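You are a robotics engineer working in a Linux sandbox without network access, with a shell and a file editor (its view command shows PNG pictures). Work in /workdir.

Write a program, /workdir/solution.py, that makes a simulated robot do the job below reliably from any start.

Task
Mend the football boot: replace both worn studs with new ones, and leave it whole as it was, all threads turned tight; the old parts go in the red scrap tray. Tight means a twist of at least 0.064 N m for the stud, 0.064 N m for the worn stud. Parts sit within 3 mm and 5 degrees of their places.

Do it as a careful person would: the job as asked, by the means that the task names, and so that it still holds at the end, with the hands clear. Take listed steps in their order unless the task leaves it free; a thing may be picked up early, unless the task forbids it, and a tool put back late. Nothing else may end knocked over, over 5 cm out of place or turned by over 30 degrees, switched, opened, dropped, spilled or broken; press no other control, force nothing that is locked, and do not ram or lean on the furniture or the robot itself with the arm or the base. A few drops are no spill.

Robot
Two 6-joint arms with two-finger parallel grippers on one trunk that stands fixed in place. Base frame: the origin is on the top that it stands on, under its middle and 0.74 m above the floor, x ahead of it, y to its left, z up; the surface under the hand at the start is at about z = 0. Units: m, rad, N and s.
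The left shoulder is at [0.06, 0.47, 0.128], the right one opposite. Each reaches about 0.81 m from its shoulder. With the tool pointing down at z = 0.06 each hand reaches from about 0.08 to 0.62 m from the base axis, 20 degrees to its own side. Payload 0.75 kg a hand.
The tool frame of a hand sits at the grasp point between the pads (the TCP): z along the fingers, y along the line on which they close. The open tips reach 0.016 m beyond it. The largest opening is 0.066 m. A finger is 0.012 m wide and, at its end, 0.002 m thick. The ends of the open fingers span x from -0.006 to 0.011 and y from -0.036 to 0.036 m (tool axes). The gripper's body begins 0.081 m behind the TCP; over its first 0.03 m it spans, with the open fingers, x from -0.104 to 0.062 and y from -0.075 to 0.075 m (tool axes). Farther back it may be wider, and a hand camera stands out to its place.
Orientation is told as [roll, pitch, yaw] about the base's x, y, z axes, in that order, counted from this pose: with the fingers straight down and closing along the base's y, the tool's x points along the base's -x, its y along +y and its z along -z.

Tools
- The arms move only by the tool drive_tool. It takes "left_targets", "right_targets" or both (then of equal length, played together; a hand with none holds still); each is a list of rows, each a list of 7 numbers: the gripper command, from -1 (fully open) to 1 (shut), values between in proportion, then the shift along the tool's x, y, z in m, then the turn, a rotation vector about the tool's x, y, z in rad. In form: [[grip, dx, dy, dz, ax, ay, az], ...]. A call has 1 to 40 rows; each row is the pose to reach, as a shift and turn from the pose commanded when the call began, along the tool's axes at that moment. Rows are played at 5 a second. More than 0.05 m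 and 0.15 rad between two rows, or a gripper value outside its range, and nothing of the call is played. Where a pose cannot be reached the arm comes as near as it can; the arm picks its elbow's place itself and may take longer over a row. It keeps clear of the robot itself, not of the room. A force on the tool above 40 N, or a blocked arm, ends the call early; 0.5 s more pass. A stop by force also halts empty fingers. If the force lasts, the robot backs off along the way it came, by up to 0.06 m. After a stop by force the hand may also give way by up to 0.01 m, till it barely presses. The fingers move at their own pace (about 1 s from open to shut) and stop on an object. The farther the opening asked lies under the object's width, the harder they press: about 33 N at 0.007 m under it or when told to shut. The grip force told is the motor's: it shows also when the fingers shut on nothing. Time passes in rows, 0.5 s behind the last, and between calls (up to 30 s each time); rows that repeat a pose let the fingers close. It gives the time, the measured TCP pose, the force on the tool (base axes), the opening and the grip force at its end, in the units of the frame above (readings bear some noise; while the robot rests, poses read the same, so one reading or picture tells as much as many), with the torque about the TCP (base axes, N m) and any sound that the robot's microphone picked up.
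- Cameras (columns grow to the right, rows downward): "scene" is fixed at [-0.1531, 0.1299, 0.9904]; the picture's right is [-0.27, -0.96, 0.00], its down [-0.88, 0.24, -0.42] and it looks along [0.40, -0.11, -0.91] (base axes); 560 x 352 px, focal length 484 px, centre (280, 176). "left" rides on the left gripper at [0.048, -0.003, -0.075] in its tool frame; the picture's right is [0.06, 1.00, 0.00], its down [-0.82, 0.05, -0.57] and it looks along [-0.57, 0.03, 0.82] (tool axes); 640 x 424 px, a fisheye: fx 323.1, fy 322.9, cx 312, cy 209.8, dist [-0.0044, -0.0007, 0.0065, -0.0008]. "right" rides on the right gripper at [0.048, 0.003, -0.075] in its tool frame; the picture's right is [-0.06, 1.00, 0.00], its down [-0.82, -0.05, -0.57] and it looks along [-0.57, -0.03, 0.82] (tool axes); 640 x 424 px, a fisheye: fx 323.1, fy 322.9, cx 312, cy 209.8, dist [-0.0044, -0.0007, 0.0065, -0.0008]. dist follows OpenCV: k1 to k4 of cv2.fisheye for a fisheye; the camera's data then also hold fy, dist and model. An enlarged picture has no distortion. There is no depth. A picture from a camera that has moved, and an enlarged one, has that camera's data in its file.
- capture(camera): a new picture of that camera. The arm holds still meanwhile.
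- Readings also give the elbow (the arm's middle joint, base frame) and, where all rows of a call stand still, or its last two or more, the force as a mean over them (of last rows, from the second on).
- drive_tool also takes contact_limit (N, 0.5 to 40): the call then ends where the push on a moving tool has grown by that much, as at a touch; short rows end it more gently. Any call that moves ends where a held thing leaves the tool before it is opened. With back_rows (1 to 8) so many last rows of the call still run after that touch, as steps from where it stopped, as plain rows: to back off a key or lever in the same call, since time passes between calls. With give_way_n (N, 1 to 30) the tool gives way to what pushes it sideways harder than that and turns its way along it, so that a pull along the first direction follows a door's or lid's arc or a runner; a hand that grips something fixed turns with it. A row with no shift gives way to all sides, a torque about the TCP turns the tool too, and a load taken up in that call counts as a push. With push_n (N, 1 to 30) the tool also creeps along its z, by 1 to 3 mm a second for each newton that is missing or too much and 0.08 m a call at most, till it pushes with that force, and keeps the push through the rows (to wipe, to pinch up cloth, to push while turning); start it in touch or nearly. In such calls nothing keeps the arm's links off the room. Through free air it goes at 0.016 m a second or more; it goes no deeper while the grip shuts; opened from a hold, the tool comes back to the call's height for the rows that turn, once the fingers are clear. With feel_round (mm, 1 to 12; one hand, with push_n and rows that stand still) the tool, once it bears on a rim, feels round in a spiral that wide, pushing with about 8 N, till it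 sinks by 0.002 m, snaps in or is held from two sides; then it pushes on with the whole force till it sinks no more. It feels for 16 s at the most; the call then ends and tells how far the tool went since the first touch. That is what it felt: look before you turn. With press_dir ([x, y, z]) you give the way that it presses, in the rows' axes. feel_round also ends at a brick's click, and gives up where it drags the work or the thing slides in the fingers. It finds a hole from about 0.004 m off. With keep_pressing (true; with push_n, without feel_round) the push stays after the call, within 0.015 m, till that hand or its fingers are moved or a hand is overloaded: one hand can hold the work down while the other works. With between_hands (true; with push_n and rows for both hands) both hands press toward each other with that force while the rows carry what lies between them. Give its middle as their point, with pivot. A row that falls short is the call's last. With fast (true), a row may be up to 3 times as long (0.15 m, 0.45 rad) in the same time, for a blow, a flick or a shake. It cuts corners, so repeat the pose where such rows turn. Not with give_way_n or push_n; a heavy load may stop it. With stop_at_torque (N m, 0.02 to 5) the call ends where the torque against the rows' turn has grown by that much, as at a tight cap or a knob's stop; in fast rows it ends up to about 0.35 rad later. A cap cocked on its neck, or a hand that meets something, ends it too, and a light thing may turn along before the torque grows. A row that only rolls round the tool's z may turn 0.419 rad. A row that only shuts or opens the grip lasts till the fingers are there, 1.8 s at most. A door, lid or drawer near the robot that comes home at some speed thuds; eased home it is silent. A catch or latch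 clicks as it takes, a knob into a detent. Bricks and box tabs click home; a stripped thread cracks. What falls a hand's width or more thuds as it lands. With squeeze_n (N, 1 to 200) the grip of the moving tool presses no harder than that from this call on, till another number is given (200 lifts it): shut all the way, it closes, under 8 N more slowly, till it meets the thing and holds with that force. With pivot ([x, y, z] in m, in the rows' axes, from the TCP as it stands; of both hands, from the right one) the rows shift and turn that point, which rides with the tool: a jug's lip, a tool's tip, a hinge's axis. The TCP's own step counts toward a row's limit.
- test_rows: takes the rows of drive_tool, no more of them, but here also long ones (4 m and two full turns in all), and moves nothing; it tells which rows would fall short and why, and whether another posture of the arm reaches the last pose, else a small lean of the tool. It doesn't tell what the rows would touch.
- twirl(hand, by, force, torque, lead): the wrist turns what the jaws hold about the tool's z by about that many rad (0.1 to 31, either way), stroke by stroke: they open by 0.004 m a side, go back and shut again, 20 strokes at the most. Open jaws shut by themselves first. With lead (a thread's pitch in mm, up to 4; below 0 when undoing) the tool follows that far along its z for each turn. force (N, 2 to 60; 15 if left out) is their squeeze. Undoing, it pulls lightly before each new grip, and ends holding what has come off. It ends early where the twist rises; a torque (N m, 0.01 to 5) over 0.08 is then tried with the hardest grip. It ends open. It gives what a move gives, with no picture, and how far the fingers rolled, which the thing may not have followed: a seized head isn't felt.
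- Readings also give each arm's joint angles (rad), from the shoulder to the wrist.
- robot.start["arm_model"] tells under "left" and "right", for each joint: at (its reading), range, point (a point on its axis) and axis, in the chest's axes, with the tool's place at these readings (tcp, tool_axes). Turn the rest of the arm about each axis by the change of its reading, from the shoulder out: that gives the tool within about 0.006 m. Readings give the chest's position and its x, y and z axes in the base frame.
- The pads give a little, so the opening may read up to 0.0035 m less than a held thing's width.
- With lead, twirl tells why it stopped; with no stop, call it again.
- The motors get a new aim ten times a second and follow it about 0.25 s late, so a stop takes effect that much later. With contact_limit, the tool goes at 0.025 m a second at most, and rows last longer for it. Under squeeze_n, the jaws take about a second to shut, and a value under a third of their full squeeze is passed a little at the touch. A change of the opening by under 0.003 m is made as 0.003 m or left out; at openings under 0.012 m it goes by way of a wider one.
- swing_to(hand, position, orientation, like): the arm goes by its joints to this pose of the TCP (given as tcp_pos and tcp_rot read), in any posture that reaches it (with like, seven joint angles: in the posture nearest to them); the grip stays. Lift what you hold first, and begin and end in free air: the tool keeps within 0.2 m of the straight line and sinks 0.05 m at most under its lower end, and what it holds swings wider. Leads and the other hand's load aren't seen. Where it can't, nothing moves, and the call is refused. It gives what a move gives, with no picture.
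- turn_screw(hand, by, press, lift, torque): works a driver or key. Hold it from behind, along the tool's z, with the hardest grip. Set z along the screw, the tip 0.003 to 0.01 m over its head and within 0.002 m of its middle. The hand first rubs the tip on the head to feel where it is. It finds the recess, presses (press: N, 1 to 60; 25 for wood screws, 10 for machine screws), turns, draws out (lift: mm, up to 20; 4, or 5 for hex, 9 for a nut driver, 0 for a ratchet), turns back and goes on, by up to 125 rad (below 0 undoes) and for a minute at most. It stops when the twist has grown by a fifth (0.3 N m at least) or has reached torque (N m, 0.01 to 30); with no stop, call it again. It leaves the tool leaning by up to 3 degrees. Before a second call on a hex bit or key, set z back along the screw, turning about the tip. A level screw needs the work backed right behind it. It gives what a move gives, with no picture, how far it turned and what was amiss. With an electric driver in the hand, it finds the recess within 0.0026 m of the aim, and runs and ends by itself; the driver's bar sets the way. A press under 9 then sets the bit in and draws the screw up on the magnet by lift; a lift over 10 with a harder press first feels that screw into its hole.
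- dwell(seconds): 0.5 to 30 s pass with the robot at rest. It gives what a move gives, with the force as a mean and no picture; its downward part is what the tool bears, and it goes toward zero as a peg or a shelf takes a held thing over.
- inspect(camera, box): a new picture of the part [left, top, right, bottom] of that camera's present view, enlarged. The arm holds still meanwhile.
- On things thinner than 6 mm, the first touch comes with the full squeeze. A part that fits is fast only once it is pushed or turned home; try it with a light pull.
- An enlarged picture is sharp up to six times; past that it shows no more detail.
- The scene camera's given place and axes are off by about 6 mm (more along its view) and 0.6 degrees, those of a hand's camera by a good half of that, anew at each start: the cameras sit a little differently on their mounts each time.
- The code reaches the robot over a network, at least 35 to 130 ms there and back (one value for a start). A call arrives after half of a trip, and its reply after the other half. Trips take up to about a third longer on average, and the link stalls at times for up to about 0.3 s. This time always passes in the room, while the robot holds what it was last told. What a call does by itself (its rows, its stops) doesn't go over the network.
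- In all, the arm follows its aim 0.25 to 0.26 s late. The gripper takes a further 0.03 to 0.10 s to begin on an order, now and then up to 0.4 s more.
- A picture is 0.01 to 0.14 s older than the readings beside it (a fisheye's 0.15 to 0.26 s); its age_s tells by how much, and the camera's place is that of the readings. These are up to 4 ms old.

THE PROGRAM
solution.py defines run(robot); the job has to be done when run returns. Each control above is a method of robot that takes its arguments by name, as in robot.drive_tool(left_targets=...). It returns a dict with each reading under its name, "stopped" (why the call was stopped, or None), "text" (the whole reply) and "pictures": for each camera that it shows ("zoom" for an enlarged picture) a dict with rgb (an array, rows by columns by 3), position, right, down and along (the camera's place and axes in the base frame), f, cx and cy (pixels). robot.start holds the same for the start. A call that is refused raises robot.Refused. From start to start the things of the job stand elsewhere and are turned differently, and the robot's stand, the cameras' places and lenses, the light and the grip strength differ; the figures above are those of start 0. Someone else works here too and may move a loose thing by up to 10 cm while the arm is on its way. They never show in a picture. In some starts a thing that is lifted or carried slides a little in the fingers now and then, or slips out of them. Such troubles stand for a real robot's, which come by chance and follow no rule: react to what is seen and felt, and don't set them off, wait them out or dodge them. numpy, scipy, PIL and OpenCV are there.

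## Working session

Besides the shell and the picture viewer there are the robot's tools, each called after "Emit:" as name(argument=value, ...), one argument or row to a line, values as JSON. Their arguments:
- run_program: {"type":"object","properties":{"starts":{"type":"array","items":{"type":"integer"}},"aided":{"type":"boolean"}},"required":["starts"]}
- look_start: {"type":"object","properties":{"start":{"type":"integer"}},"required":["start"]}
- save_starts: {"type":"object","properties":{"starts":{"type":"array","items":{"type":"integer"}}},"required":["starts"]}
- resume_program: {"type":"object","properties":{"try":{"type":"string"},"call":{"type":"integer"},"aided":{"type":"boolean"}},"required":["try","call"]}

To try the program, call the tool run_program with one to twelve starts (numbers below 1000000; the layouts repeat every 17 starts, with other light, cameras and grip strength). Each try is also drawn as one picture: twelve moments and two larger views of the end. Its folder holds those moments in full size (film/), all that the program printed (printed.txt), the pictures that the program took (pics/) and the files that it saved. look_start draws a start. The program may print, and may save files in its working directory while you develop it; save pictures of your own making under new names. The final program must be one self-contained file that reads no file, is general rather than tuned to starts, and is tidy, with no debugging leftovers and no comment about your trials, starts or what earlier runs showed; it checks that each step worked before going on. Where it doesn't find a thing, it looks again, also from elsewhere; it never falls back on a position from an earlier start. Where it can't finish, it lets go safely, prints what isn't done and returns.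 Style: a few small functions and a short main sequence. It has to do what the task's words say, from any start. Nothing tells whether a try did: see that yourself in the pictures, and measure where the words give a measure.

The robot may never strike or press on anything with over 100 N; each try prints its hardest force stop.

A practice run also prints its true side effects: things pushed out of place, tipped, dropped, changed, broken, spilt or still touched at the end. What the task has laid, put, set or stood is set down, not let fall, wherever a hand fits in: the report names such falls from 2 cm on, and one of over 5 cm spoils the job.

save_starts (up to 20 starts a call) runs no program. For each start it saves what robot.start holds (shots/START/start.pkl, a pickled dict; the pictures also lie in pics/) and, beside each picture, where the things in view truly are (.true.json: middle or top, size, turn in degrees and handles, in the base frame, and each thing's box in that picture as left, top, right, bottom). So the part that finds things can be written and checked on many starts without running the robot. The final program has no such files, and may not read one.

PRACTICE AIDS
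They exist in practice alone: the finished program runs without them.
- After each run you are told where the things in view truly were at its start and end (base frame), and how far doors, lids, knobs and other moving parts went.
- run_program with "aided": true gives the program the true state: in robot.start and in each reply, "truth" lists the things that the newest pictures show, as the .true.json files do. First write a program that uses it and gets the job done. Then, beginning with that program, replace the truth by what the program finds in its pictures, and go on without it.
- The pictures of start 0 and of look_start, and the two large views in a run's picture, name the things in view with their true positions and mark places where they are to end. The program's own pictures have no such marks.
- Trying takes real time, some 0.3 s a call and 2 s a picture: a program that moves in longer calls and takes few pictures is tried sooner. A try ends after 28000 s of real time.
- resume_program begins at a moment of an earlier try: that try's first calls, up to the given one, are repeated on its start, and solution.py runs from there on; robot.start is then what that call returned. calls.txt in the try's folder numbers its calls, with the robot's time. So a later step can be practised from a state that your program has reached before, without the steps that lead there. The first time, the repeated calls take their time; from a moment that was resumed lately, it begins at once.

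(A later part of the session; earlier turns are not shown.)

```bash
cd /workdir && cat src/b_see.py
```

```text
# ---------------------------------------------------------------- pictures

class View:
    """A picture with the pose and lens of its camera."""

    def __init__(self, picture):
        self.rgb = np.asarray(picture["rgb"], np.float32)
        axes = np.transpose([picture["right"], picture["down"], picture["along"]])
        self.pose = pose(picture["position"], Rotation.from_matrix(axes).as_rotvec())
        self.focal = np.array([picture["f"], picture.get("fy", picture["f"])])
        self.centre = np.array([picture["cx"], picture["cy"]]) - 0.5
        self.dist = picture["dist"] if picture.get("model") == "fisheye" else None

    def project(self, points):
        local = (points - origin(self.pose)) @ self.pose[:3, :3]
        if self.dist is None:
            scale = 1 / np.maximum(local[..., 2], 1e-6)
        else:
            radius = np.hypot(local[..., 0], local[..., 1]) + 1e-12
            angle = np.arctan2(radius, local[..., 2])
            scale = angle * np.polyval([*self.dist[::-1], 1], angle ** 2) / radius
        return local[..., :2] * scale[..., None] * self.focal + self.centre

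    def edges(self, frame, points, tangents):
        """Where edges of a frame lie in the picture, and their normals there."""
        pixels = self.project(placed(frame, points))
        along = self.project(placed(frame, points + 1e-4 * tangents)) - pixels
        return pixels, unit(along)[..., ::-1] * [-1, 1]


def blurred(image, sigma):
    return cv2.GaussianBlur(image, (0, 0), sigma)


def sample(image, pixels, border=cv2.BORDER_CONSTANT):
    rows = pixels.reshape(-1, pixels.shape[-2], 2).astype(np.float32)
    parts = [cv2.remap(image, rows[i:i + 30000], None, cv2.INTER_LINEAR, borderMode=border)
             for i in range(0, len(rows), 30000)]
    return np.concatenate(parts).reshape(pixels.shape[:-1] + image.shape[2:])


def hues(colours):
    """How much red exceeds green, and green exceeds blue, whatever the brightness."""
    red, green, blue = np.moveaxis(colours / (colours.sum(-1, keepdims=True) + 30), -1, 0)
    return red - green, green - blue


def is_brown(colours):
    orange, yellow = hues(colours)
    return (orange + yellow > 0.12) & (yellow > 0.4 * orange) & (orange > 0.3 * yellow)


def is_red(colours):
    orange, yellow = hues(colours)
    return (orange > 0.18) & (yellow < 0.25 * orange)


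# ---------------------------------------------------------------- finding things roughly

CELL = 0.002
TABLE = grid(np.arange(-50, 330), np.arange(-280, 280), [0]).reshape(380, 560, 3) * CELL


def overhead(view, height):
    """The picture redrawn from straight above, true to scale for things at this height."""
    return sample(view.rgb, view.project(TABLE + height * Z))


def ring_mean(image, inner, outer):
    steps = np.arange(-round(outer / CELL), round(outer / CELL) + 1) * CELL
    radius = np.hypot(steps, steps[:, None])
    kernel = np.float32((radius >= inner) & (radius <= outer))
    return cv2.filter2D(np.float32(image), -1, kernel / kernel.sum())


def find_boot(view):
    """The boot's frame, from the pattern of white bosses on its dark sole; None if not seen."""
    light = np.log(overhead(view, SOLE).max(2) + 15)
    spots = ring_mean(light, 0, 0.011) - np.log(ring_mean(np.exp(3 * light), 0.016, 0.02)) / 3
    spots = np.pad(np.clip(spots, -0.3, 0.7), 60)
    best, boot = 1.5, None
    for yaw in np.radians(np.arange(0, 360, 1.5)):
        cells = np.round(placed(pose(turn=yaw * Z), SOCKETS)[:, :2] / CELL).astype(int) + 60
        score = sum(spots[i:i + light.shape[0], j:j + light.shape[1]] for i, j in cells)
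        if score.max() > best:
            best, boot = score.max(), pose(TABLE.reshape(-1, 3)[score.argmax()], yaw * Z)
    return boot


def studs_on(view, boot):
    """What stands in each socket: WORN, NEW or None."""
    def ring(radius, height):
        return sample(view.rgb, view.project(placed(boot @ pose(SOCKETS), circle(radius, height, 12)[0])))

    brownness = sum(hues(ring(0.003, 0.008).mean(1)))
    worn = brownness > np.median(brownness) + 0.12
    empty = ring(0.001, 0).max(2).mean(1) < 0.6 * ring(0.0065, 0).max(2).min(1)
    return [WORN if brown else None if hole else NEW for brown, hole in zip(worn, empty)]


def find_box(mask, size):
    """The frame of the patch in a mask from above that is most like a box of this size."""
    mask = cv2.morphologyEx(np.uint8(mask), cv2.MORPH_OPEN, np.ones((3, 3)))
    best, box = 0.05, None
    for outline in cv2.findContours(mask, cv2.RETR_EXTERNAL, cv2.CHAIN_APPROX_SIMPLE)[0]:
        points = TABLE[outline[:, 0, 1], outline[:, 0, 0], :2]
        middle, sides, angle = cv2.minAreaRect(np.float32(points))
        excess = np.sort(sides)[::-1] - size[:2]
        if np.abs(excess).sum() < best and excess.min() > -0.015:
            yaw = np.radians(angle + 90 * (sides[1] > sides[0]))
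            best, box = np.abs(excess).sum(), pose([*middle, 0], yaw * Z)
    return box


def find_tray(view):
    return find_box(is_red(overhead(view, 0.7 * TRAY_SIZE[2])), TRAY_SIZE)


def find_block(view):
    return find_box(is_brown(overhead(view, BLOCK_SIZE[2])), BLOCK_SIZE)


def peaks(score, least, spacing):
    """The places of the highest scores from above, best first and no nearer than this spacing."""
    places = []
    while score.max() > least:
        best = TABLE.reshape(-1, 3)[score.argmax()]
        distance = norm(TABLE - best, axis=2)
        places.append(TABLE[(distance < spacing / 2) & (score > 0.85 * score.max())].mean(0))
        score = score * (distance > spacing)
    return places


def within(frame, size, margin):
    return (np.abs(placed(inv(frame), TABLE))[..., :2] < size[:2] / 2 - margin).all(2)


def studs_in(view, tray):
    """The places of the worn studs that lie in the tray."""
    brown = is_brown(overhead(view, TRAY_FLOOR + 0.008))
    return peaks(ring_mean(brown, 0, 0.006) * within(tray, TRAY_SIZE, 0.005), 0.55, 0.015)


def studs_at(view, block):
    """The frames of the new studs that stand on the block."""
    image = overhead(view, BLOCK_SIZE[2] + 0.006)
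    metal = ring_mean(~is_brown(image) & (image.max(2) > 40), 0, 0.009) * within(block, BLOCK_SIZE, 0.02)
    return [pose(place + BLOCK_SIZE[2] * Z, heading(block) * Z) for place in peaks(metal, 0.3, 0.025)]


# ---------------------------------------------------------------- measuring things closely

def refine(view, frame, outline, strength, spans, firmness):
    """Snaps a frame's outline to the picture's edges, looking as far as each span (pixels) in
    turn. Gives the frame, the outline's points, and which of them lie on an edge."""
    expected = frame
    for span in spans:
        points, tangents = outline(frame)
        pixels, normals = view.edges(frame, points, tangents)
        steps = np.arange(-span, span + 0.1, 0.25)
        profile = strength(pixels[:, None] + steps[:, None] * normals[:, None], normals[:, None])
        peak, height = steps[profile.argmax(1), None], profile.max(1, keepdims=True)
        crest = np.maximum(profile - 0.7 * height, 0) * (np.abs(steps - peak) < 1.5) + 1e-9
        targets = pixels + normals * (crest @ steps / crest.sum(1))[:, None]
        weights = ((np.abs(peak) < span) * (height > 2) * np.sqrt(np.minimum(height / 8, 1)))[:, 0]

        def misfit(change):
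            trial = moved(frame, change[:3] * 1e-3, change[3:] * 1e-2, origin(view.pose))
            gaps = ((view.project(placed(trial, points)) - targets) * normals).sum(1) * weights
            soft = span / 5 * np.sign(gaps) * np.sqrt(np.log1p((5 * gaps / span) ** 2))
            return np.r_[soft, 0.01 * change[:3], firmness * turn_between(expected, trial)]

        result = least_squares(misfit, np.zeros(6), method="lm")
        frame = moved(frame, result.x[:3] * 1e-3, result.x[3:] * 1e-2, origin(view.pose))
    return frame, points, (weights > 0) & (np.abs(result.fun[:-6]) < 0.2 * span)


def seek_boot(view, boot):
    """The frame near a rough one at which the white bosses best fit the picture."""
    white = blurred(view.rgb.min(2), 2)
    rings = np.array([circle(0.011, -0.003, 12)[0], circle(0.017, -0.006, 12)[0]])
    points = (SOCKETS[:, None, None] + rings).reshape(-1, 3)
    spread = np.array([0.012, 0.012, 0.008, 0.05, 0.05, 0.05])
    random, middle, cloud = np.random.default_rng(0), np.zeros(6), np.diag(spread ** 2)
    for _ in range(8):
        tries = random.multivariate_normal(middle, cloud, 2000)
        frames = moved(boot, tries[:, :3], tries[:, 3:], origin(view.pose))
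        shades = sample(white, view.project(placed(frames, points)), cv2.BORDER_REPLICATE)
        inner, outer = shades.reshape(-1, len(SOCKETS), 2, 12).mean(3).T
        score = norm(np.maximum(inner - outer, 0), axis=0) - 0.5 * ((tries / spread) ** 2).sum(1)
        best = tries[score.argsort()[-40:]]
        middle, cloud = best.mean(0), 1.3 * np.cov(best.T)
    return moved(boot, middle[:3], middle[3:], origin(view.pose))


def fit_boot(view, boot, firmness):
    """The boot's frame from the rims of its bosses, and how many bosses bear it out."""
    white = blurred(view.rgb.min(2), 0.6)
    rim, outward = circle(BOSS_RADIUS, -BOSS_HEIGHT, 72)
    points, outward = (SOCKETS[:, None] + rim).reshape(-1, 3), np.tile(outward, (len(SOCKETS), 1))

    def outline(frame):
        sight = unit(origin(inv(frame) @ view.pose) - points)
        seen = (sight * (outward + 0.45 * Z)).sum(1) > 0.09
        return points[seen], np.cross(Z, outward[seen])

    def strength(pixels, normals):
        deep, inner, outer, far = (sample(white, pixels + k * normals) for k in (-3, -0.5, 0.5, 3))
        return np.maximum(inner - outer, 0) * (far < 0.6 * deep) * (far > 0) * (deep - far > 25)

    boot, points, matched = refine(view, boot, outline, strength, (9, 6, 4, 3, 2.5), firmness)
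    counts = (norm(points[matched, None] - SOCKETS, axis=2) < 0.02).sum(0)
    return boot, int((counts >= 12).sum())


def stud_outline(eye, top):
    """Points and tangents of the edges of a stud that show from an eye in the stud's frame."""
    toward, above = unit(eye * [1, 1, 0]), unit(eye)[2]
    parts = []
    for radius, height, count, facing in ((0.0036, top, 36, -2 if above > 0.3 else -4 * above),
                                          (0.0092, 0.0018, 80, 0), (0.0092, 0, 80, min(0.5, 2 * above))):
        rim, outward = circle(radius, height, count)
        seen = outward @ toward > facing
        parts.append((rim[seen], np.cross(Z, outward[seen])))
    spread = np.linspace(-0.4, 0.4, 6)[:, None]
    faces, corners = circle(1, 0, 12)[0].reshape(6, 2, 3).swapaxes(0, 1)
    for face, corner in zip(faces, corners):
        along = np.tile(np.cross(Z, face), (6, 1))
        for height in (0.003, 0.0115) if above > -0.4 else (0.0115,):
            if face @ toward > 0.35 or (0 < top - height < 0.005 and above > 0.3):
                parts.append((0.0065 * face + 0.0075 * spread * along + height * Z, along))
        if corner @ toward > (0.3 if above > 0.3 else -0.4):
            parts.append((0.0075 * corner + (0.00725 + 0.0085 * spread) * Z, np.tile(Z, (6, 1))))
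    return [np.concatenate(part) for part in zip(*parts)]


def contrast(view, sigma):
    """A function that tells how sharply the colour changes across given normals at given pixels."""
    down, right = np.gradient(blurred(view.rgb, sigma) * sigma, axis=(0, 1))
    return lambda pixels, normals: norm(sample(right, pixels) * normals[..., :1]
                                        + sample(down, pixels) * normals[..., 1:], axis=-1)


def fit_stud(view, guesses, top, reach, hand=None):
    """A stud's frame, from guesses at how it stands that may be this far off, and spun any way;
    None if it doesn't show clearly. If a hand holds it, only the slot between the fingers counts."""
    rough, sharp = contrast(view, 3), contrast(view, 1.3)

    def outline(frame):
        points, tangents = stud_outline(origin(inv(frame) @ view.pose), top)
        if hand is None:
            return points, tangents
        clear = np.abs(placed(inv(hand.pose) @ frame, points)[:, 1]) < 0.0055
        return points[clear], tangents[clear]

    def ranked(frames, across):
        shifts, results = grid(across, across) @ view.pose[:3, :2].T, []
        for frame in frames:
            points, tangents = outline(frame)
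            pixels = view.project(placed(frame, points) + shifts[:, None])
            score = np.sqrt(rough(pixels, view.edges(frame, points, tangents)[1])).mean(1)
            crests = score * (score == cv2.dilate(score.reshape(len(across), -1), np.ones((3, 3))).ravel())
            results += [(score[k], moved(frame, shifts[k])) for k in crests.argsort()[-3:]]
        return [frame for _, frame in sorted(results, key=lambda result: -result[0])]

    best, found = 0.55, None
    for stud in ranked(guesses, np.arange(-reach, reach, 0.0003))[:10]:
        spun = 0
        for spans in ((12, 7), (7, 4, 3, 3)):
            spins = stud @ pose(turn=grid([0], [0], np.arange(-6, 6) * FACE / 12 - spun))
            spun += heading(inv(stud) @ (stud := ranked(spins, [0])[0]))
            stud, _, matched = refine(view, stud, outline, sharp, spans, 2)
        if matched.mean() > best:
            best, found = matched.mean(), stud
    DBG_SHARE[0] = best
    return found
DBG_SHARE = [0]


def fingertip(view, side):
    """The pixels of the two inner corners of a dark fingertip in an enlarged picture of it."""
    shade = np.uint8(blurred(view.rgb.max(2), 1))
    dark = cv2.threshold(shade, 0, 1, cv2.THRESH_BINARY_INV + cv2.THRESH_OTSU)[1]
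    outlines = cv2.findContours(dark, cv2.RETR_EXTERNAL, cv2.CHAIN_APPROX_NONE)[0]
    edge = max(outlines, key=cv2.contourArea)[:, 0].astype(float)
    near = edge[np.argmax(edge @ [0.6 * side, -0.8])]
    offset = (edge[edge[:, 1] < len(shade) - 2] - near) * [side, 1]
    flank = offset[(offset[:, 1] >= 0) & (offset[:, 1] < 250) & (offset[:, 0] > -130)]
    end = flank[flank[:, 1].argmax()]
    return near, near + flank[np.argmax(flank @ [end[1], -end[0]])] * [side, 1]
```

```bash
cd /workdir && cat src/c_hand.py
```

```text
# ---------------------------------------------------------------- a hand

GRIPPER = np.vstack([grid([-0.03, 0.03], [-0.075, -0.04, 0.04, 0.075], [-0.081, -0.111]),
                     grid([-0.115, -0.07], [-0.025, 0.025], [-0.081, -0.111]),
                     grid([0.062], [-0.012, 0.012], [-0.062, -0.111])])


class Hand:
    """One arm with its gripper and camera. Poses are its readings, levelled by what it has seen."""

    def __init__(self, robot, side):
        self.robot, self.side = robot, side
        model = robot.start["arm_model"][side]
        shoulder, elbow, wrist = np.array(model["point"])[[1, 3, 5]]
        self.shoulder = shoulder + robot.start["chest position"]
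        self.link = (norm(elbow - shoulder) + norm(wrist - elbow)) / 2
        self.length = norm(model["tcp"] - wrist)
        self.grip, self.slant, self.rise, self.mount = -1, np.zeros(3), 0, np.zeros(3)
        self.held = None  # the frame, in the tool's, of the stud that is being carried
        self.take(robot.start)
        self.camera = View(robot.start["pictures"][side])
        self.camera.pose = inv(self.read) @ self.camera.pose

    def take(self, reply):
        turn = Rotation.from_euler("xyz", reply[self.side + "_tcp_rot"]).as_rotvec()
        self.read = pose(reply[self.side + "_tcp_pos"], turn) @ pose(turn=np.pi * Y)
        self.opening = reply[self.side + "_opening"]
        self.twist = np.dot(reply[self.side + "_ft_torque"], self.read[:3, 2])
        return reply["stopped"] or ("out of reach" if "out of reach" in reply["text"] else "")

    @property
    def pose(self):
        return moved(self.read, self.rise * Z, self.slant)

    @property
    def holding(self):
        return self.grip == 1 and self.opening > 0.006

    def level(self, frame, height):
        """Corrects the readings by a seen frame that truly stands upright at this height."""
        slant = np.cross(frame[:3, 2], Z)
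        frame = moved(frame, turn=slant, pivot=origin(self.pose))
        self.slant = self.slant + slant
        self.rise += height - frame[2, 3]
        return pose([*frame[:2, 3], height], heading(frame) * Z)

    def view(self, point=None, width=0.036):
        """A picture of the hand's camera; enlarged to this width about a point, if one is given."""
        self.take(self.robot.dwell(seconds=0.5))
        if point is None:
            view = View(self.robot.capture(camera=self.side)["pictures"][self.side])
        else:
            point = origin(inv(self.pose) @ pose(point)) + self.mount
            half = self.camera.focal[0] * width / 2 / norm(point - origin(self.camera.pose))
            size = np.array(self.camera.rgb.shape[1::-1])
            middle = np.clip(self.camera.project(point), half, size - half)
            box = [int(edge) for edge in (*(middle - half), *(middle + half))]
            view = View(self.robot.inspect(camera=self.side, box=box)["pictures"]["zoom"])
        view.pose = self.pose @ pose(-self.mount) @ inv(self.read) @ view.pose
        return view

    def calibrate(self):
        """Finds how the camera sits on its mount, from the fingertips seen against the bare table."""
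        for ahead, aside in ((0.3, 0.85), (0.34, 0.7), (0.27, 0.6), (0.36, 0.9)):
            self.go(pose([ahead, aside * self.shoulder[1], 0.25], np.pi * Y))
            sightings = []
            for side in (1, -1):
                corners = placed(self.pose, grid([0.0082, -0.0019], [-side * self.opening / 2], [0.0155]))
                view = self.view(corners[0])
                sightings.append((view, corners, fingertip(view, side)))
            result = least_squares(lambda shift: np.ravel(
                [view.project(corners + self.pose[:3, :3] @ shift * 1e-3) - seen
                 for view, corners, seen in sightings]), np.zeros(3))
            if np.abs(result.fun).max() < 8:
                self.mount = self.mount + result.x * 1e-3
                return self.park()
        raise Trouble(f"the {self.side} camera can't make out its fingertips")

    def measure_held(self):
        """Corrects the frame of the new stud between the fingers."""
        stud = self.pose @ self.held
        view = self.view(origin(stud) + NEW / 2 * stud[:3, 2], 0.04)
        guesses = stud_guesses(view, stud, NEW, 0.005, grid([0], np.arange(-0.4, 0.41, 0.02), [0]))
        stud = fit_stud(view, guesses, NEW, self)
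        if stud is None:
            raise Trouble("the stud in the hand doesn't show clearly")
        self.held = inv(self.pose) @ stud

    def bearing(self, frame):
        """The direction from the shoulder to a frame."""
        return np.arctan2(*(origin(frame) - self.shoulder)[1::-1])

    def swivel(self, goal):
        """How far the wrist is rolled from the middle of its range at a pose."""
        return wrap(heading(goal) - self.bearing(goal))

    def slack(self, goal):
        """The least margin at a pose: of the arm's reach, of the wrist's bend, and to the walls."""
        read = moved(goal, -self.rise * Z, -self.slant)
        wrist = origin(read) - self.length * read[:3, 2] - self.shoulder
        upward = unit(Z - unit(wrist) * unit(wrist)[2])
        elbow = wrist / 2 + upward * np.sqrt(max(self.link ** 2 - wrist @ wrist / 4, 0))
        bend = np.arccos(unit(wrist - elbow) @ read[:3, 2])
        return min(1.97 * self.link - norm(wrist), norm(wrist[:2]) - 0.14,
                   0.15 * (0.87 - abs(bend - 1.25)), WALL_LEFT - (self.shoulder + elbow)[1],
                   WALL_AHEAD - placed(read, GRIPPER)[:, 0].max())

    def reachable(self, goal, depth=PADS):
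        """The pose, leaning as far as the arm needs about the point this far beyond the TCP."""
        axis = unit(np.cross(origin(goal) - self.shoulder, Z))
        for angle in sorted(np.arange(-60, 61) * 0.02, key=abs):
            leaning = moved(goal, turn=angle * axis, pivot=origin(goal @ pose(depth * Z)))
            if self.slack(leaning) > 0:
                return leaning
        raise Trouble(f"the {self.side} hand can't reach that far")

    def drive(self, rows, **options):
        """Plays rows of shifts and turns in the tool's axes; tells why it was stopped, if it was."""
        rows = [[float(value) for value in (self.grip, *row)] for row in rows]
        return self.take(self.robot.drive_tool(**{self.side + "_targets": rows}, **options))

    def path(self, goal, step):
        """Poses on the straight way to a goal, rolling the way that the wrist's range allows."""
        start, shift = self.pose, origin(goal) - origin(self.pose)
        swing = unit(np.cross(start[:3, 2], goal[:3, 2])) * np.arccos(min(start[:3, 2] @ goal[:3, 2], 1))
        roll = turn_between(moved(start, turn=swing), goal) @ goal[:3, 2]
        allowed = self.swivel(start) + self.bearing(start) - self.swivel(goal) - self.bearing(goal)
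        roll = allowed + wrap(roll - allowed)
        count = int(max(norm(shift) / step, np.hypot(roll, norm(swing)) / 0.125)) + 1
        shares = np.arange(1, count + 1)[:, None] / count
        return moved(start, shares * shift, shares * swing) @ pose(turn=shares * roll * Z)

    def move(self, goal, step=0.035, **options):
        """Moves to a pose by steps no longer than this; tells whether it was stopped."""
        path = self.path(self.reachable(goal), step)
        halfway = path[len(path) // 2]
        if len(path) > 22 or (len(path) > 3 and self.slack(halfway) < -0.004):
            return self.move(halfway, step, **options) or self.move(goal, step, **options)
        rows = [[*(origin(row) - origin(self.pose)) @ self.read[:3, :3],
                 *turn_between(self.pose, row) @ self.pose[:3, :3]] for row in path]
        return self.drive(rows + rows[-1:], **options)

    def go(self, goal):
        """Goes to a pose over the top of everything."""
        path = [goal]
        if norm((origin(goal) - origin(self.pose))[:2]) > 0.03:
            path = [moved(end, (TRANSIT - end[2, 3]) * Z) for end in (self.pose, goal)
                    if end[2, 3] < TRANSIT - 0.01] + path
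        for waypoint in path:
            if self.move(waypoint):
                raise Trouble(f"the {self.side} hand was stopped on its way")

    def overlook(self, frame, distance=0.14):
        """A picture of a frame's origin from above, with its x axis across the picture."""
        middle = self.bearing(frame) / 2
        yaw = middle + wrap(heading(frame) + np.pi / 2 - middle, np.pi)
        goal = pose(origin(frame), yaw * Z) @ pose(distance * Z, np.pi * Y)
        self.go(self.reachable(goal, distance))
        return self.view()

    def settle(self, goal, tolerance=0.0006, tries=12):
        """Creeps up on a pose, since the joints stick and slip."""
        goal = self.reachable(goal)
        for _ in range(tries):
            turn = turn_between(self.pose, goal)
            if norm(origin(goal) - origin(self.pose)) < tolerance and norm(turn) < 0.015:
                return
            if self.move(moved(goal, turn=-min(0.3, 0.02 / norm(turn)) * turn), step=0.008):
                raise Trouble(f"the {self.side} hand met something")

    def lower(self, goal):
        """Sinks the last few millimetres to a pose, without dragging what it meets there."""
        for share in (1, 0.7, 0.5, 0.3, 0.3):
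            gap = origin(goal) - origin(self.pose)
            if gap[2] > -0.0008 or self.move(moved(self.pose, gap * [share, share, 1]), step=0.002):
                return

    def park(self):
        place = self.shoulder * Y + [0.3, 0, 0.29]
        if norm(place - origin(self.pose)) > 0.03:
            self.go(pose(place, np.pi * Y))

    def roll(self, angle, rate=0.4, **options):
        """Rolls about the tool's z; tells why it was stopped, if it was."""
        count = int(abs(angle) / rate) + 1
        return self.drive([[0, 0, 0, 0, 0, angle * min(k / count, 1)] for k in range(1, count + 2)],
                          **options)

    def open(self, width=GAPE):
        self.grip, self.held = max(1 - width / 0.033, -1), None
        self.drive(np.zeros((2, 6)))

    def shut(self, force):
        self.grip = 1
        self.drive(np.zeros((2, 6)), squeeze_n=force)
        if not self.holding:
            raise Trouble(f"the {self.side} hand shut on nothing")

    def withdraw(self):
        self.move(moved(self.pose, 0.03 * Z), step=0.008)

    def pick(self, stud, tool):
        """Grips a stud with the tool at this pose in its frame, and lifts it."""
        self.settle(stud @ tool)
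        self.shut(20)
        self.held = inv(self.pose) @ stud
        self.withdraw()
        if not self.holding:
            raise Trouble("the stud slipped out of the fingers")

    def set_down(self, goal):
        """Lowers the held stud till it touches, which it should do at this pose, and lets go."""
        if self.move(moved(goal, 0.035 * Z)):
            raise Trouble(f"the {self.side} hand was stopped on its way")
        self.settle(moved(goal, 0.025 * Z), 0.003, 3)
        for _ in range(5):
            self.move(moved(goal, -0.015 * Z), step=0.003, contact_limit=5)
            if self.pose[2, 3] < goal[2, 3] + 0.012:
                break
        self.open()
        self.withdraw()

    def back_off(self):
        """Gets clear of the work, keeping hold only of a stud that is being carried."""
        self.take(self.robot.dwell(seconds=0.5))
        if self.held is None or not self.holding:
            self.open()
        if self.pose[2, 3] < TRANSIT:
            self.withdraw()
```

```bash
cd /workdir && cat src/d_job.py
```

```text
# ---------------------------------------------------------------- the job

class Job:
    def __init__(self, robot):
        self.robot = robot
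        self.left, self.right = self.hands = Hand(robot, "left"), Hand(robot, "right")
        self.boot = self.tray = None
        self.scrapped = []  # where the worn studs lie in the tray

    # ------------------------------------------------------------ looking

    def search(self, finder, name):
        """Looks for a thing with the scene camera, then with the hands' from several places."""
        self.left.park()
        self.right.park()
        found = finder(View(self.robot.capture(camera="scene")["pictures"]["scene"]))
        for ahead, aside in ((0.3, 0.45), (0.27, 0.1), (0.37, 0.6), (0.17, 0.3)):
            for hand in self.hands:
                if found is None:
                    hand.go(pose([ahead, aside * hand.shoulder[1], 0.3], np.pi * Y))
                    found = finder(hand.view())
                    hand.park()
        if found is None:
            raise Trouble(f"{name} can't be seen")
        return found

    def visit(self, hand, frame, finder, name):
        """Brings a hand's camera over the tray or the block. Gives its frame and the picture."""
        for _ in range(4):
            view = hand.overlook(frame @ pose(0.015 * Z))
            frame, expected = finder(view), frame
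            if frame is None:
                frame = self.search(finder, name)
            elif norm(origin(frame) - origin(expected)) < 0.025:
                return frame, view
        raise Trouble(f"the {hand.side} hand can't make out {name}")

    def survey_boot(self, hand):
        """Takes a hand's look at the whole sole, wherever the boot has got to.
        Tells what stands in each socket."""
        (self.left if hand is self.right else self.right).park()
        for _ in range(3):
            view = hand.overlook(self.boot @ pose([0.03, 0, SOLE]))
            for guess in (self.boot, find_boot(view)):
                if guess is not None:
                    boot, bosses = fit_boot(view, seek_boot(view, guess), 10)
                    if bosses >= 5:
                        self.boot = hand.level(boot, 0)
                        return studs_on(view, boot)
            self.boot = self.search(find_boot, "the boot")
        raise Trouble(f"the {hand.side} hand can't make out the boot")

    def track_boot(self, hand, roughly=False):
        """Keeps the boot's frame true for a hand that is close above it."""
        view = hand.view()
        guess = seek_boot(view, self.boot) if roughly else self.boot
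        boot, bosses = fit_boot(view, guess, 20 if roughly else 300)
        if bosses == 0:
            raise Trouble(f"the {hand.side} hand lost sight of the boot")
        self.boot = hand.level(boot, 0)

    def measure_seated(self, hand, seat, top):
        """Corrects the height and spin of a seat: a stud's frame in its socket, in the boot's frame."""
        socket = self.boot @ moved(seat, -raised(seat) * Z)
        view = hand.view(origin(self.boot @ seat) + top / 2 * Z)
        stud = fit_stud(view, socket @ pose(grid([0], [0], np.arange(-10, 65, 2) * 1e-4)), top)
        if stud is None:
            raise Trouble("no stud shows in the socket")
        stud = inv(socket) @ stud
        sight = origin(inv(socket) @ view.pose) - origin(stud)
        place = origin(stud) - sight * (origin(stud)[:2] @ sight[:2]) / (sight[:2] @ sight[:2])
        if norm(place[:2]) > 0.0012 or norm(stud[:2, 2]) > 0.15:
            raise Trouble("the stud stands askew in its socket")
        return inv(self.boot) @ socket @ pose(place[2] * Z, heading(stud) * Z)

    def tray_gained(self):
        """Tells whether the tray holds more studs than at the last look."""
        self.tray, view = self.visit(self.left, self.tray, find_tray, "the tray")
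        before, self.scrapped = self.scrapped, studs_in(view, self.tray)
        return len(self.scrapped) > len(before)

    # ------------------------------------------------------------ choosing poses

    def comfort(self, hand, goals):
        """Rates tool poses by the least room that is left: to the boot, to the trunk and in reach."""
        points = placed(np.array(goals), GRIPPER).reshape(-1, 3)
        along, across, up = placed(inv(self.boot), points).T
        beside = np.hypot(np.maximum(np.abs(along) - BOOT_SPINE, 0), across) - BOOT_RADIUS
        room = min(np.maximum(beside, up - SOLE - NEW).min(), norm(points[:, :2], axis=1).min() - 0.03,
                   0.02, *map(hand.slack, goals))
        swivel = max(abs(hand.swivel(goal)) for goal in goals)
        return room - 0.004 * swivel - (swivel > 2.8) - 0.01 * max(norm(goal[:2, 2]) for goal in goals)

    def face(self, hand, stud, tools, step=FACE):
        """The spin of a stud's frame, in steps, that best suits these tool poses in it, and its rating."""
        spins = [pose(turn=spin * Z) for spin in np.arange(0, 2 * np.pi, step)]
        scores = [self.comfort(hand, [stud @ spin @ tool for tool in tools]) for spin in spins]
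        return spins[np.argmax(scores)], max(scores)

    # ------------------------------------------------------------ working at a socket

    def straddle(self, hand, index, top, tools):
        """Brings the open fingers round the stud in a socket, as the first of these tool poses.
        Gives the stud's seat."""
        seat = mouth(index)
        hand.open()
        for gap in (0.04, 0.022):
            seat = seat @ self.face(hand, self.boot @ seat, tools)[0]
            hand.go(moved(self.boot @ seat @ tools[0], gap * Z))
            self.track_boot(hand, roughly=True)
            seat = self.measure_seated(hand, seat, top)
        for gap in (0.018, 0.003):
            hand.settle(moved(self.boot @ seat @ tools[0], gap * Z), 0.0015)
            self.track_boot(hand)
        return seat

    def begin_turning(self, index, top, turn):
        """Brings the hand that is best placed round a stud. Gives the hand and the stud's seat."""
        tools = [pose(turn=-share * turn * Z) @ grasp() for share in np.linspace(0, 1, 5)]

        def rating(hand):
            socket = self.boot @ mouth(index)
            return self.face(hand, socket, tools)[1] - 0.1 * norm(origin(socket) - hand.shoulder)

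        hand = max(self.hands, key=rating)
        studs = self.survey_boot(hand)
        if rating(hand) < max(map(rating, self.hands)) - 0.005:
            hand = max(self.hands, key=rating)
            studs = self.survey_boot(hand)
        if studs[index] != top:
            raise Trouble("the stud isn't in its socket")
        return hand, self.straddle(hand, index, top, tools)

    def stroke(self, hand, seat, turn, force, **options):
        """Turns a stud (clockwise if turn is above 0) and comes back for a new grip.
        Tells whether the twist stopped it."""
        start = self.boot @ seat @ grasp()
        hand.settle(start, 0.001, 6)
        hand.shut(force)
        stopped = hand.roll(turn, **options)
        hand.open()
        hand.roll(turn_between(hand.pose, start) @ start[:3, 2])
        return "torque grew" in stopped

    def loosen(self, index):
        """Unscrews a worn stud till it turns without rising and stands free on its socket."""
        hand, seat = self.begin_turning(index, WORN, -STROKE)
        for turned in raised(seat) + PITCH * np.arange(1, 12):
            before = raised(seat)
            for _ in range(3):
                self.stroke(hand, seat, -STROKE, 25 if before < PITCH else 12)
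                seat = moved(seat, min(PITCH / 3, SHANK - raised(seat)) * Z)
            self.track_boot(hand)
            seat = self.measure_seated(hand, seat, WORN)
            if turned > SHANK and SHANK - 0.001 < raised(seat) < before + PITCH / 2:
                return hand.withdraw()
        raise Trouble("the worn stud doesn't come undone")

    def tighten(self, index):
        """Screws in the new stud that stands on a socket, till a firm twist turns it no further."""
        hand, seat = self.begin_turning(index, NEW, STROKE)
        stopped = False
        for _ in range(14):
            before, snug = seat, stopped and raised(seat) < 0.0012
            if snug:
                stopped = self.stroke(hand, seat, STROKE, 25, rate=0.07, stop_at_torque=0.13)
            for _ in range(0 if snug else 3):
                stopped = self.stroke(hand, seat, STROKE, 12, stop_at_torque=0.08)
                seat = moved(seat, -min(PITCH / 3, raised(seat)) * Z)
                if stopped:
                    break
            self.track_boot(hand)
            seat = self.measure_seated(hand, seat, NEW)
            if snug and stopped and abs(wrap(heading(seat) - heading(before), FACE)) < 0.1:
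                return hand.withdraw()
        raise Trouble("the new stud doesn't come tight")

    # ------------------------------------------------------------ carrying studs

    def unseat(self, index):
        """Takes a loosened stud off its socket with the left hand."""
        hand = self.left
        tool = max(map(grasp, TILTS), key=lambda tool: self.face(hand, self.boot @ mouth(index), [tool])[1])
        hand.pick(self.boot @ self.straddle(hand, index, WORN, [tool]), tool)

    def discard(self):
        """Sets the stud in the left hand down on a free part of the tray's floor."""
        hand = self.left
        self.tray = self.visit(hand, self.tray, find_tray, "the tray")[0]
        slots = self.tray @ pose(grid([-0.018, 0.018], [0], [TRAY_FLOOR + SHANK]))
        slot = max(slots, key=lambda slot: sum(norm(origin(slot) - other) for other in self.scrapped))
        choices = [(tool, *self.face(hand, slot, [tool, moved(tool, 0.1 * Z)], FACE / 2))
                   for tool in map(grasp, np.radians([0, -25, 25]))]
        tool, spin, _ = max(choices, key=lambda choice: choice[2])
        hand.set_down(slot @ spin @ tool)

    def fetch(self, index):
        """Takes a new stud from the block, tilted so that the hand can set it on this socket."""
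        hand, choices = self.right, []
        hand.open(0.066)
        block, view = self.visit(hand, self.search(find_block, "the block"), find_block, "the block")
        for tool in map(grasp, TILTS):
            there = self.face(hand, self.boot @ mouth(index), [tool], FACE / 2)[1]
            for spare in studs_at(view, block):
                spin, here = self.face(hand, spare, [tool, tool @ pose(-0.05 * Z)])
                choices.append((min(here, there) + 0.1 * (here + there), spare @ spin, tool))
        if not choices:
            raise Trouble("no new stud shows on the block")
        _, stud, tool = max(choices, key=lambda choice: choice[0])
        hand.go(stud @ tool @ pose(-0.06 * Z))
        for gap, reach, lean in ((0.045, 0.012, 0.12), (0.022, 0.004, 0.04), (0.004, 0.003, 0.02)):
            hand.settle(stud @ tool @ pose(-gap * Z), gap / 20 + 0.001, 6)
            view = hand.view(origin(stud) + NEW / 2 * Z, 0.03 + 2 * reach)
            leans = np.arange(-lean, lean + 0.01, 0.02)
            stud = fit_stud(view, stud_guesses(view, stud, NEW, reach, grid(leans, leans, [0])), NEW)
            if stud is None:
                raise Trouble("the new stud doesn't show clearly")
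            stud = hand.level(stud, BLOCK_SIZE[2])
            hand.open()
        hand.pick(stud, tool)

    def insert(self, index):
        """Sets the held stud on the mouth of a socket, where the thread catches it, and lets go."""
        hand = self.right
        if self.survey_boot(hand)[index] is not None:
            raise Trouble("the socket isn't empty")
        hand.measure_held()
        seat = mouth(index) @ self.face(hand, self.boot @ mouth(index), [inv(hand.held)], FACE / 2)[0]

        def above(gap):
            return moved(self.boot @ seat @ inv(hand.held), gap * Z)

        hand.go(above(0.035))
        self.track_boot(hand, roughly=True)
        hand.measure_held()
        hand.settle(above(0.014), 0.002)
        self.track_boot(hand)
        for _ in range(5):
            hand.settle(above(0.006), 0.001)
            self.track_boot(hand)
            hand.measure_held()
            hand.settle(above(0.004))
            hand.lower(above(-0.0005))
            self.track_boot(hand)
            hand.measure_held()
            miss = origin(inv(self.boot @ seat) @ hand.pose @ hand.held)
            if norm(miss[:2]) < 0.0009 and miss[2] < 0.001:
                hand.open(0.032)
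                return hand.withdraw()
            hand.move(moved(hand.pose, 0.008 * Z), step=0.004)
        raise Trouble("the new stud doesn't find its socket")

    # ------------------------------------------------------------ the steps

    def scrap(self, index):
        """Gets the loosened stud of a socket into the tray."""
        if self.left.held is None:
            self.tray = self.search(find_tray, "the tray")
            if self.survey_boot(self.left)[index] == WORN:
                self.unseat(index)
            elif self.tray_gained():
                return
            else:
                raise Trouble("the worn stud is lost")
        self.discard()
        if not self.tray_gained():
            raise Trouble("the worn stud isn't in the tray")

    def renew(self, index):
        """Gets a new stud onto an empty socket."""
        if self.right.held is None:
            if self.survey_boot(self.right)[index] == NEW:
                return
            self.fetch(index)
        self.insert(index)
        if self.survey_boot(self.right)[index] != NEW:
            raise Trouble("the new stud isn't on its socket")

    def attempt(self, step, *arguments):
        """Does a step; where it goes wrong, backs off and begins it again."""
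        for tries_left in range(3, -1, -1):
            try:
                return step(*arguments)
            except Trouble:
                for hand in self.hands:
                    hand.back_off()
                if not tries_left:
                    raise


def run(robot):
    job = Job(robot)
    for hand in job.hands:
        hand.calibrate()
    job.boot = job.search(find_boot, "the boot")
    studs = job.survey_boot(job.right)
    for index in [index for index, stud in enumerate(studs) if stud == WORN]:
        for step in (job.loosen, job.scrap, job.renew, job.tighten):
            job.attempt(step, index)
    job.left.park()
    job.right.park()
```

```bash
cd /workdir && cat src/z_dbg.py; echo ------; cat dev/x4.py; echo ------; cat dev/keep.py; echo -----; cat dev/tf2.py
```

```text
# ======== development hooks (not part of the final program)
import pickle, time, traceback
np.set_printoptions(precision=1, suppress=True, linewidth=200)
DBG = dict(t=0, truth=None, keep=[], calls=0, quiet=0)
def _mm(x): return np.round(np.asarray(x) * 1e3, 1)
def _fr(T): return 'None' if T is None else f"{_mm(T[:3,3])} ax{np.degrees(T[:2,2]).round(1)} yaw{np.degrees(heading(T)):.1f}"
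LOG = []
def _log(*a):
    LOG.append(' '.join(map(str, (f"[{DBG['t']:.0f} #{DBG['calls']}]", *a))).replace('array', '')); open('log.txt', 'a').write(LOG[-1] + '\n')
class _Robot:
    def __init__(s, r): s.r = r; s.start = r.start; s.Refused = r.Refused
    def __getattr__(s, name):
        def call(**kw):
            out = getattr(s.r, name)(**kw); DBG['calls'] += 1; DBG['n_'+name] = DBG.get('n_'+name, 0) + 1; DBG['t'] = out.get('t', DBG['t']); DBG['last'] = out
            if out.get('truth'): DBG['truth'] = out['truth']
            if out.get('pictures'): DBG['pic'] = DBG['calls']
            extra = [l for l in out['text'].split('\n') if any(k in l for k in ('sound', 'hear', 'reach', 'short', 'left the', 'clear of', 'leant', 'pressed'))]
            if out.get('stopped') or extra: _log('   !!', name, out.get('stopped'), extra)
            return out
        return call
def _wrap(owner, name, show, before=None):
    f = owner[name] if isinstance(owner, dict) else getattr(owner, name)
    def g(*a, **k):
        pre = before(*a, **k) if before else None
        r = f(*a, **k); show(r, pre, *a, **k); return r
    if isinstance(owner, dict): owner[name] = g
    else: setattr(owner, name, g)
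def _truth(near=None, names=('stud', 'worn stud'), r=0.035):
    return [(t['name'][0], _mm(t['centre']), t['yaw'], t['tilt']) for t in DBG['truth'] or [] if t['name'] in names and 'centre' in t and (near is None or norm(np.array(t['centre'])[:2] - near[:2]) < r)]
def _keep(tag, view, **kw):
    DBG['keep'].append(dict(tag=tag, pic=DBG['pic'], pose=view.pose, focal=view.focal, centre=view.centre, dist=view.dist, **kw))
G = globals()
def _refine(r, pre, view, frame, outline, strength, spans, firm): DBG['share'] = r[2].mean(); DBG['n'] = r[2].sum(); DBG['fit'] = r[0]
_wrap(G, 'refine', _refine)
_wrap(G, 'fit_boot', lambda r, pre, v, b, f: (_keep('boot', v, guess=b, firm=f, out=r[0]), DBG.update(bosses=r[1])))
_wrap(G, 'fit_stud', lambda r, pre, v, g, top, hand=None: (_keep('stud', v, guess=g[len(g) // 2], top=top, hand=hand and hand.pose, out=r), r is None and _log('   stud fit failed, share %.2f' % DBG['share'])))
for _n in ('find_boot', 'find_tray', 'find_block'): _wrap(G, _n, lambda r, pre, v, n=_n: (_keep(n, v, out=r), _log('  ', n, _fr(r))))
_wrap(G, 'studs_at', lambda r, pre, v, b: DBG.get('sp') is v or (DBG.update(sp=v), _keep('spares', v, block=b), _log('   spares', [_mm(s[:2, 3]) for s in r])))
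_wrap(G, 'studs_in', lambda r, pre, v, b: (_keep('scrap', v, tray=b, n=len(r)), _log('   in tray', [_mm(s[:2]) for s in r])))
_wrap(G, 'studs_on', lambda r, pre, v, b: (_keep('sockets', v, boot=b, out=r), _log('   sockets', ''.join({WORN: 'w', NEW: 'n', None: '.'}[s] for s in r))))
_wrap(Hand, 'lower', lambda r, pre, h, goal: _log(f"   lower {DBG['calls']-pre} its err {_mm(origin(goal)-origin(h.pose))} F{DBG['last'].get(h.side+'_force')}"), lambda *a: DBG['calls'])
_jinit = Job.__init__
def _ji(s, r): _jinit(s, r); DBG['job'] = s
Job.__init__ = _ji
_wrap(Hand, 'calibrate', lambda r, pre, h: _log(h.side, 'mount', _mm(h.mount)))
_wrap(Hand, 'level', lambda r, pre, h, fr, z: _log(f"   level {h.side[0]} n{DBG['n']} {'b%d' % DBG['bosses'] if z == 0 else 'q%.2f' % DBG['share']} d{np.degrees(fr[:2,2])} slant{np.degrees(h.slant[:2])} rise{_mm(h.rise)} -> {_mm(r[:2,3])} {np.degrees(heading(r)):.1f} | tool in it {_fr(inv(r) @ h.pose)}"))
_wrap(Job, 'measure_seated', lambda r, pre, j, h, seat, top: _log(f"   seated h{_mm(r[2,3]-SOCKETS[0,2])} spin{np.degrees(heading(r)):.1f} q{DBG['share']:.2f} raw {_fr(inv(j.boot @ r) @ DBG['fit'])}", _truth(origin(j.boot @ r), r=0.028)))
_wrap(Hand, 'measure_held', lambda r, pre, h: _log(f"   held {_fr(h.held)} op{_mm(h.opening)} q{DBG['share']:.2f} in boot {_fr(inv(DBG['job'].boot) @ h.pose @ h.held)}", _truth(origin(h.pose), r=0.028)))
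_wrap(Hand, 'settle', lambda r, pre, h, goal, *a: DBG['quiet'] or _log(f"   settle {DBG['calls']-pre} its err {_mm(origin(goal)-origin(h.pose))} {np.degrees(turn_between(h.pose,goal))} F{DBG['last'].get(h.side+'_force')} slack{_mm(h.slack(goal))}"), lambda *a: DBG['calls'])
_wrap(Hand, 'shut', lambda r, pre, h, f: DBG.update(op=h.opening, F=DBG['last'][h.side + '_force'], tw0=h.twist) or DBG['quiet'] or _log('   shut', _mm(h.opening), DBG['F']))
_wrap(Hand, 'roll', lambda r, pre, h, *a, **k: h.grip == 1 and DBG.update(tw=h.twist, op2=h.opening, F2=DBG['last'][h.side + '_force']))
def _stroke(r, pre, j, h, seat, turn, force, **k):
    DBG['quiet'] = 0; _log(f"   stroke {DBG['calls']-pre} calls f{force} op{_mm(DBG['op'])}/{_mm(DBG['op2'])} twist {DBG['tw0']:.2f}/{DBG['tw']:.2f} F{DBG['F']}/{DBG['F2']} end err {_mm(origin(j.boot@seat@grasp())-origin(h.pose))}", 'STOP' * r)
_wrap(Job, 'stroke', _stroke, lambda *a, **k: DBG.update(quiet=1) or DBG['calls'])
_wrap(Hand, 'set_down', lambda r, pre, h, goal: _log('   set down', _fr(goal)))
_wrap(Hand, 'open', lambda r, pre, h, *a: pre and _log('   released at', _fr(h.pose), DBG['last'][h.side + '_force']), lambda h, *a: h.held is not None)
_tinit = Trouble.__init__
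def _ti(s, *a): _tinit(s, *a); _log('?? TROUBLE', a, _truth(names=('football boot', 'stud block', 'worn stud', 'red scrap tray')))
Trouble.__init__ = _ti
for _n in ('loosen', 'unseat', 'discard', 'fetch', 'insert', 'tighten'):
    _wrap(Job, _n, lambda r, pre, *a, n=_n, **k: _log('== done', n, _truth(names=('football boot', 'stud block', 'worn stud', 'red scrap tray'))), lambda *a, n=_n, **k: _log('== begin', n))
_run = run
def run(robot):
    t0 = time.time()
    try: _run(_Robot(robot))
    except Exception: _log(traceback.format_exc()); print(traceback.format_exc()[-150:])
    finally:
        pickle.dump(DBG['keep'], open('keep.pkl', 'wb')); print('real %.0f s' % (time.time() - t0), *[l[:110] for l in LOG if '??' in l][:5], sep='\n')
------
PLAY = np.array([0.003, 0.017, 0.009, 0.004, 0.004, 0.004])
def jac(h, tip):
    wrist = origin(h.pose) - h.length * h.read[:3, 2]; arm = wrist - h.shoulder
    level = unit(np.cross(arm, Z))
    elbow = h.shoulder + arm / 2 + np.cross(level, unit(arm)) * np.sqrt(max(h.link ** 2 - arm @ arm / 4, 1e-4))
    axes = np.array([Z, level, level, level, np.cross(level, Z), Z]); pts = np.array([h.shoulder, h.shoulder, elbow, wrist, wrist, wrist])
    return np.c_[np.cross(axes, tip - pts), axes].T
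def miss(a, b): return np.r_[origin(b) - origin(a), turn_between(a, b)]
def step(h, goal):
    h.move(goal, step=0.008)
    h.lead = np.clip(h.lead + np.linalg.solve(jac(h, origin(h.pose)), miss(h.pose, goal)), -PLAY, PLAY)
def settle(h, goal, v, its=10):
    errs = []; leads = []
    for k in range(its + 1):
        m = miss(h.pose, goal); errs.append(m.copy()); leads.append(h.lead)
        if k == its or (norm(m[:2]) < 0.0006 and abs(m[2]) < 0.0015 and norm(m[3:]) < 0.03): break
        m[2] *= abs(m[2]) > 0.0012
        if v == 0:
            step(h, moved(h.pose, m[:3], 0.7 * m[3:])); continue
        J = jac(h, origin(h.pose)); a = np.linalg.solve(J, m); n = np.linalg.solve(J, np.r_[0, 0, 0, J[3:, 1]])
        if abs(a[1] / n[1]) < 0.022: a = a - n * a[1] / n[1]
        need = np.abs(np.tanh(a / (0.25 * PLAY)))
        a = a + (0, 0.5, 0.8)[v - 1] * need * (np.sign(a) * PLAY - h.lead) * [1, 1, 1, 1, 1, 0]
        c = J @ a
        step(h, moved(h.pose, c[:3], c[3:]))
    return errs
def _run(robot):
    job = Job(robot); h = job.right; job.left.park(); h.lead = np.zeros(6)
    rng = np.random.default_rng(int(robot.start['right_tcp_pos'][0] * 1e4))
    data = []
    for slack in (0.005, 0.025, 0.07, 1):
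        for r in np.arange(0.56, 0.3, -0.002):
            goal = pose(h.shoulder * [1, 1, 0] + r * np.array([np.cos(1.0), np.sin(1.0), 0]) + 0.205 * Z, 1.0 * Z) @ pose(turn=np.pi * Y)
            if h.slack(goal) > slack: break
        if slack == 1: goal = pose([0.33, -0.42, 0.09], np.pi * Y)
        h.go(goal)
        for k in range(6):
            for v in rng.permutation(4):
                step(h, moved(goal, rng.normal(0, 0.003, 3) + 0.018 * Z)) if slack > 0.01 else step(h, moved(goal, rng.normal(0, 0.003, 3) + [-0.006, -0.009, 0.018]))
                data.append(dict(slack=slack, v=v, kind='far', errs=settle(h, goal, v)))
                g2 = moved(h.pose, rng.normal(0, 0.0011, 3))
                data.append(dict(slack=slack, v=v, kind='near', errs=settle(h, g2, v)))
    pickle.dump(data, open('settle.pkl', 'wb'))
------
import sys,pickle,json,glob,re
from PIL import Image
exec(''.join(open('/workdir/src/'+f).read() for f in sorted(__import__('os').listdir('/workdir/src')) if re.match('[a-y]_.*py',f)))
np.set_printoptions(precision=1,suppress=True,linewidth=170)
def keeps(run,tags=None):
    """yields (record, View, path) for the kept pictures of a run"""
    import os
    d=f'/workdir/runs/{run}'; ks=pickle.load(open(d+'/keep.pkl','rb'))
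    pics=sorted(p for p in glob.glob(d+'/pics/*.png') if not os.path.basename(p).startswith('000'))
    pics.sort(key=lambda p:int(os.path.basename(p).split('_')[0]))
    calls=[l.split() for l in open(d+'/calls.txt')]
    shots=[int(c[0]) for c in calls if c[3] in('capture','inspect')]
    assert len(shots)==len(pics),(len(shots),len(pics))
    for k in ks:
        if tags and k['tag'] not in tags: continue
        if k['pic'] not in shots: continue
        p=pics[shots.index(k['pic'])]
        v=View.__new__(View); v.rgb=np.float32(Image.open(p).convert('RGB')); v.pose,v.focal,v.centre,v.dist=k['pose'],k['focal'],k['centre'],k['dist']
        yield k,v,p
-----
exec(open('/workdir/dev/keep.py').read())
import time,types
def one(a):
    r,i,k,p=a; v=View.__new__(View); v.rgb=np.float32(Image.open(p).convert('RGB')); v.pose,v.focal,v.centre,v.dist=k['pose'],k['focal'],k['centre'],k['dist']
    g,out,top=k['guess'],k['out'],k['top']; rng=np.random.default_rng(i); t0=time.time()
    ref=out if out is not None else g
    if k['hand'] is not None:
        kind='held'; g=moved(ref@pose(turn=rng.uniform(-.3,.3)*Y)@pose(turn=rng.uniform(-.4,.4)*Z),rng.uniform(-.002,.002,3))
        g=moved(ref,rng.uniform(-.002,.002,3),rng.uniform(-.3,.3)*k['hand'][:3,1],origin(ref@pose(0.008*Z)))@pose(turn=rng.uniform(-.4,.4)*Z)
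        G=moved(g,turn=np.arange(-.4,.41,.05)[:,None]*k['hand'][:3,1],pivot=origin(g@pose(0.008*Z)))
        f=fit_stud(v,G,top,0.005,types.SimpleNamespace(pose=k['hand']))
    elif ref[2,3]>0.1:
        kind='seat%d'%(top*1e3); g=moved(ref,rng.uniform(-.002,.002,3),rng.normal(0,.01,3))@pose(turn=rng.uniform(-.5,.5)*Z)
        f=fit_stud(v,[g],top,0.007)
    else:
        kind='block'; g=moved(ref,rng.uniform(-.004,.004,3),rng.normal(0,.04,3))@pose(turn=rng.uniform(-.5,.5)*Z)
        f=fit_stud(v,g@pose(turn=grid([-.07,0,.07],[-.07,0,.07],[0])),top,0.009)
    if f is None or out is None: return kind,r,p,None if f is None else 'newok',out is not None,time.time()-t0
    d=inv(out)@f; s=unit(origin(inv(out)@v.pose)); e=origin(d)
    return kind,r,p,(norm(e-s*(e@s))*1e3,abs(e@s)*1e3,np.degrees(norm(d[:2,2])),abs(np.degrees(wrap(heading(d),FACE))),DBG_SHARE[0]),True,time.time()-t0
A=[(r.split('/')[-1],k,p) for r in sorted(glob.glob('/workdir/runs/018_*')) for k,v,p in keeps(r.split('/')[-1],['stud'])]
A=[(r,i,k,p) for i,(r,k,p) in enumerate(A)][::int(sys.argv[1])]
from multiprocessing import Pool
cv2.setNumThreads(1)
out=Pool(2).map(one,A); np.set_printoptions(precision=2)
for kind in sorted({o[0] for o in out}):
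    O=[o for o in out if o[0]==kind]; E=np.array([o[3] for o in O if isinstance(o[3],tuple)])
    print(kind,len(O),'failed',sum(o[3] is None for o in O),'median',np.median(E,0),'p95',np.percentile(E,95,axis=0),'max',E.max(0),'minshare %.2f'%E[:,4].min(),'t %.1f'%np.mean([o[5] for o in O]))
    for o in O:
        if not isinstance(o[3],tuple) or o[3][0]>0.2 or o[3][2]>1.5 or o[3][3]>4: print('    ',o[2][14:],np.array(o[3]) if isinstance(o[3],tuple) else o[3],o[4])
```

```bash
cd /workdir && ls runs | tail -40 && nproc && free -g && cut -c1-220 runs/018_*_1/log.txt 2>/dev/null | head -150 || ls runs/018*
```

```text
015_start0
016_start0
016_start1
016_start16
016_start2
016_start3
016_start9
017_start0
017_start1
017_start11
017_start16
017_start2
017_start4
017_start5
017_start6
017_start7
017_start8
018_start0
018_start1
018_start10
018_start12
018_start14
018_start16
018_start2
018_start4
018_start5
018_start7
019_start0
019_start16
019_start5
020_start0
020_start1
020_start16
020_start2
020_start4
020_start5
021_start0
021_start1
021_start16
021_start5
2
               total        used        free      shared  buff/cache   available
Mem:               3           0           3           0           0           3
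Swap:              0           0           0
```

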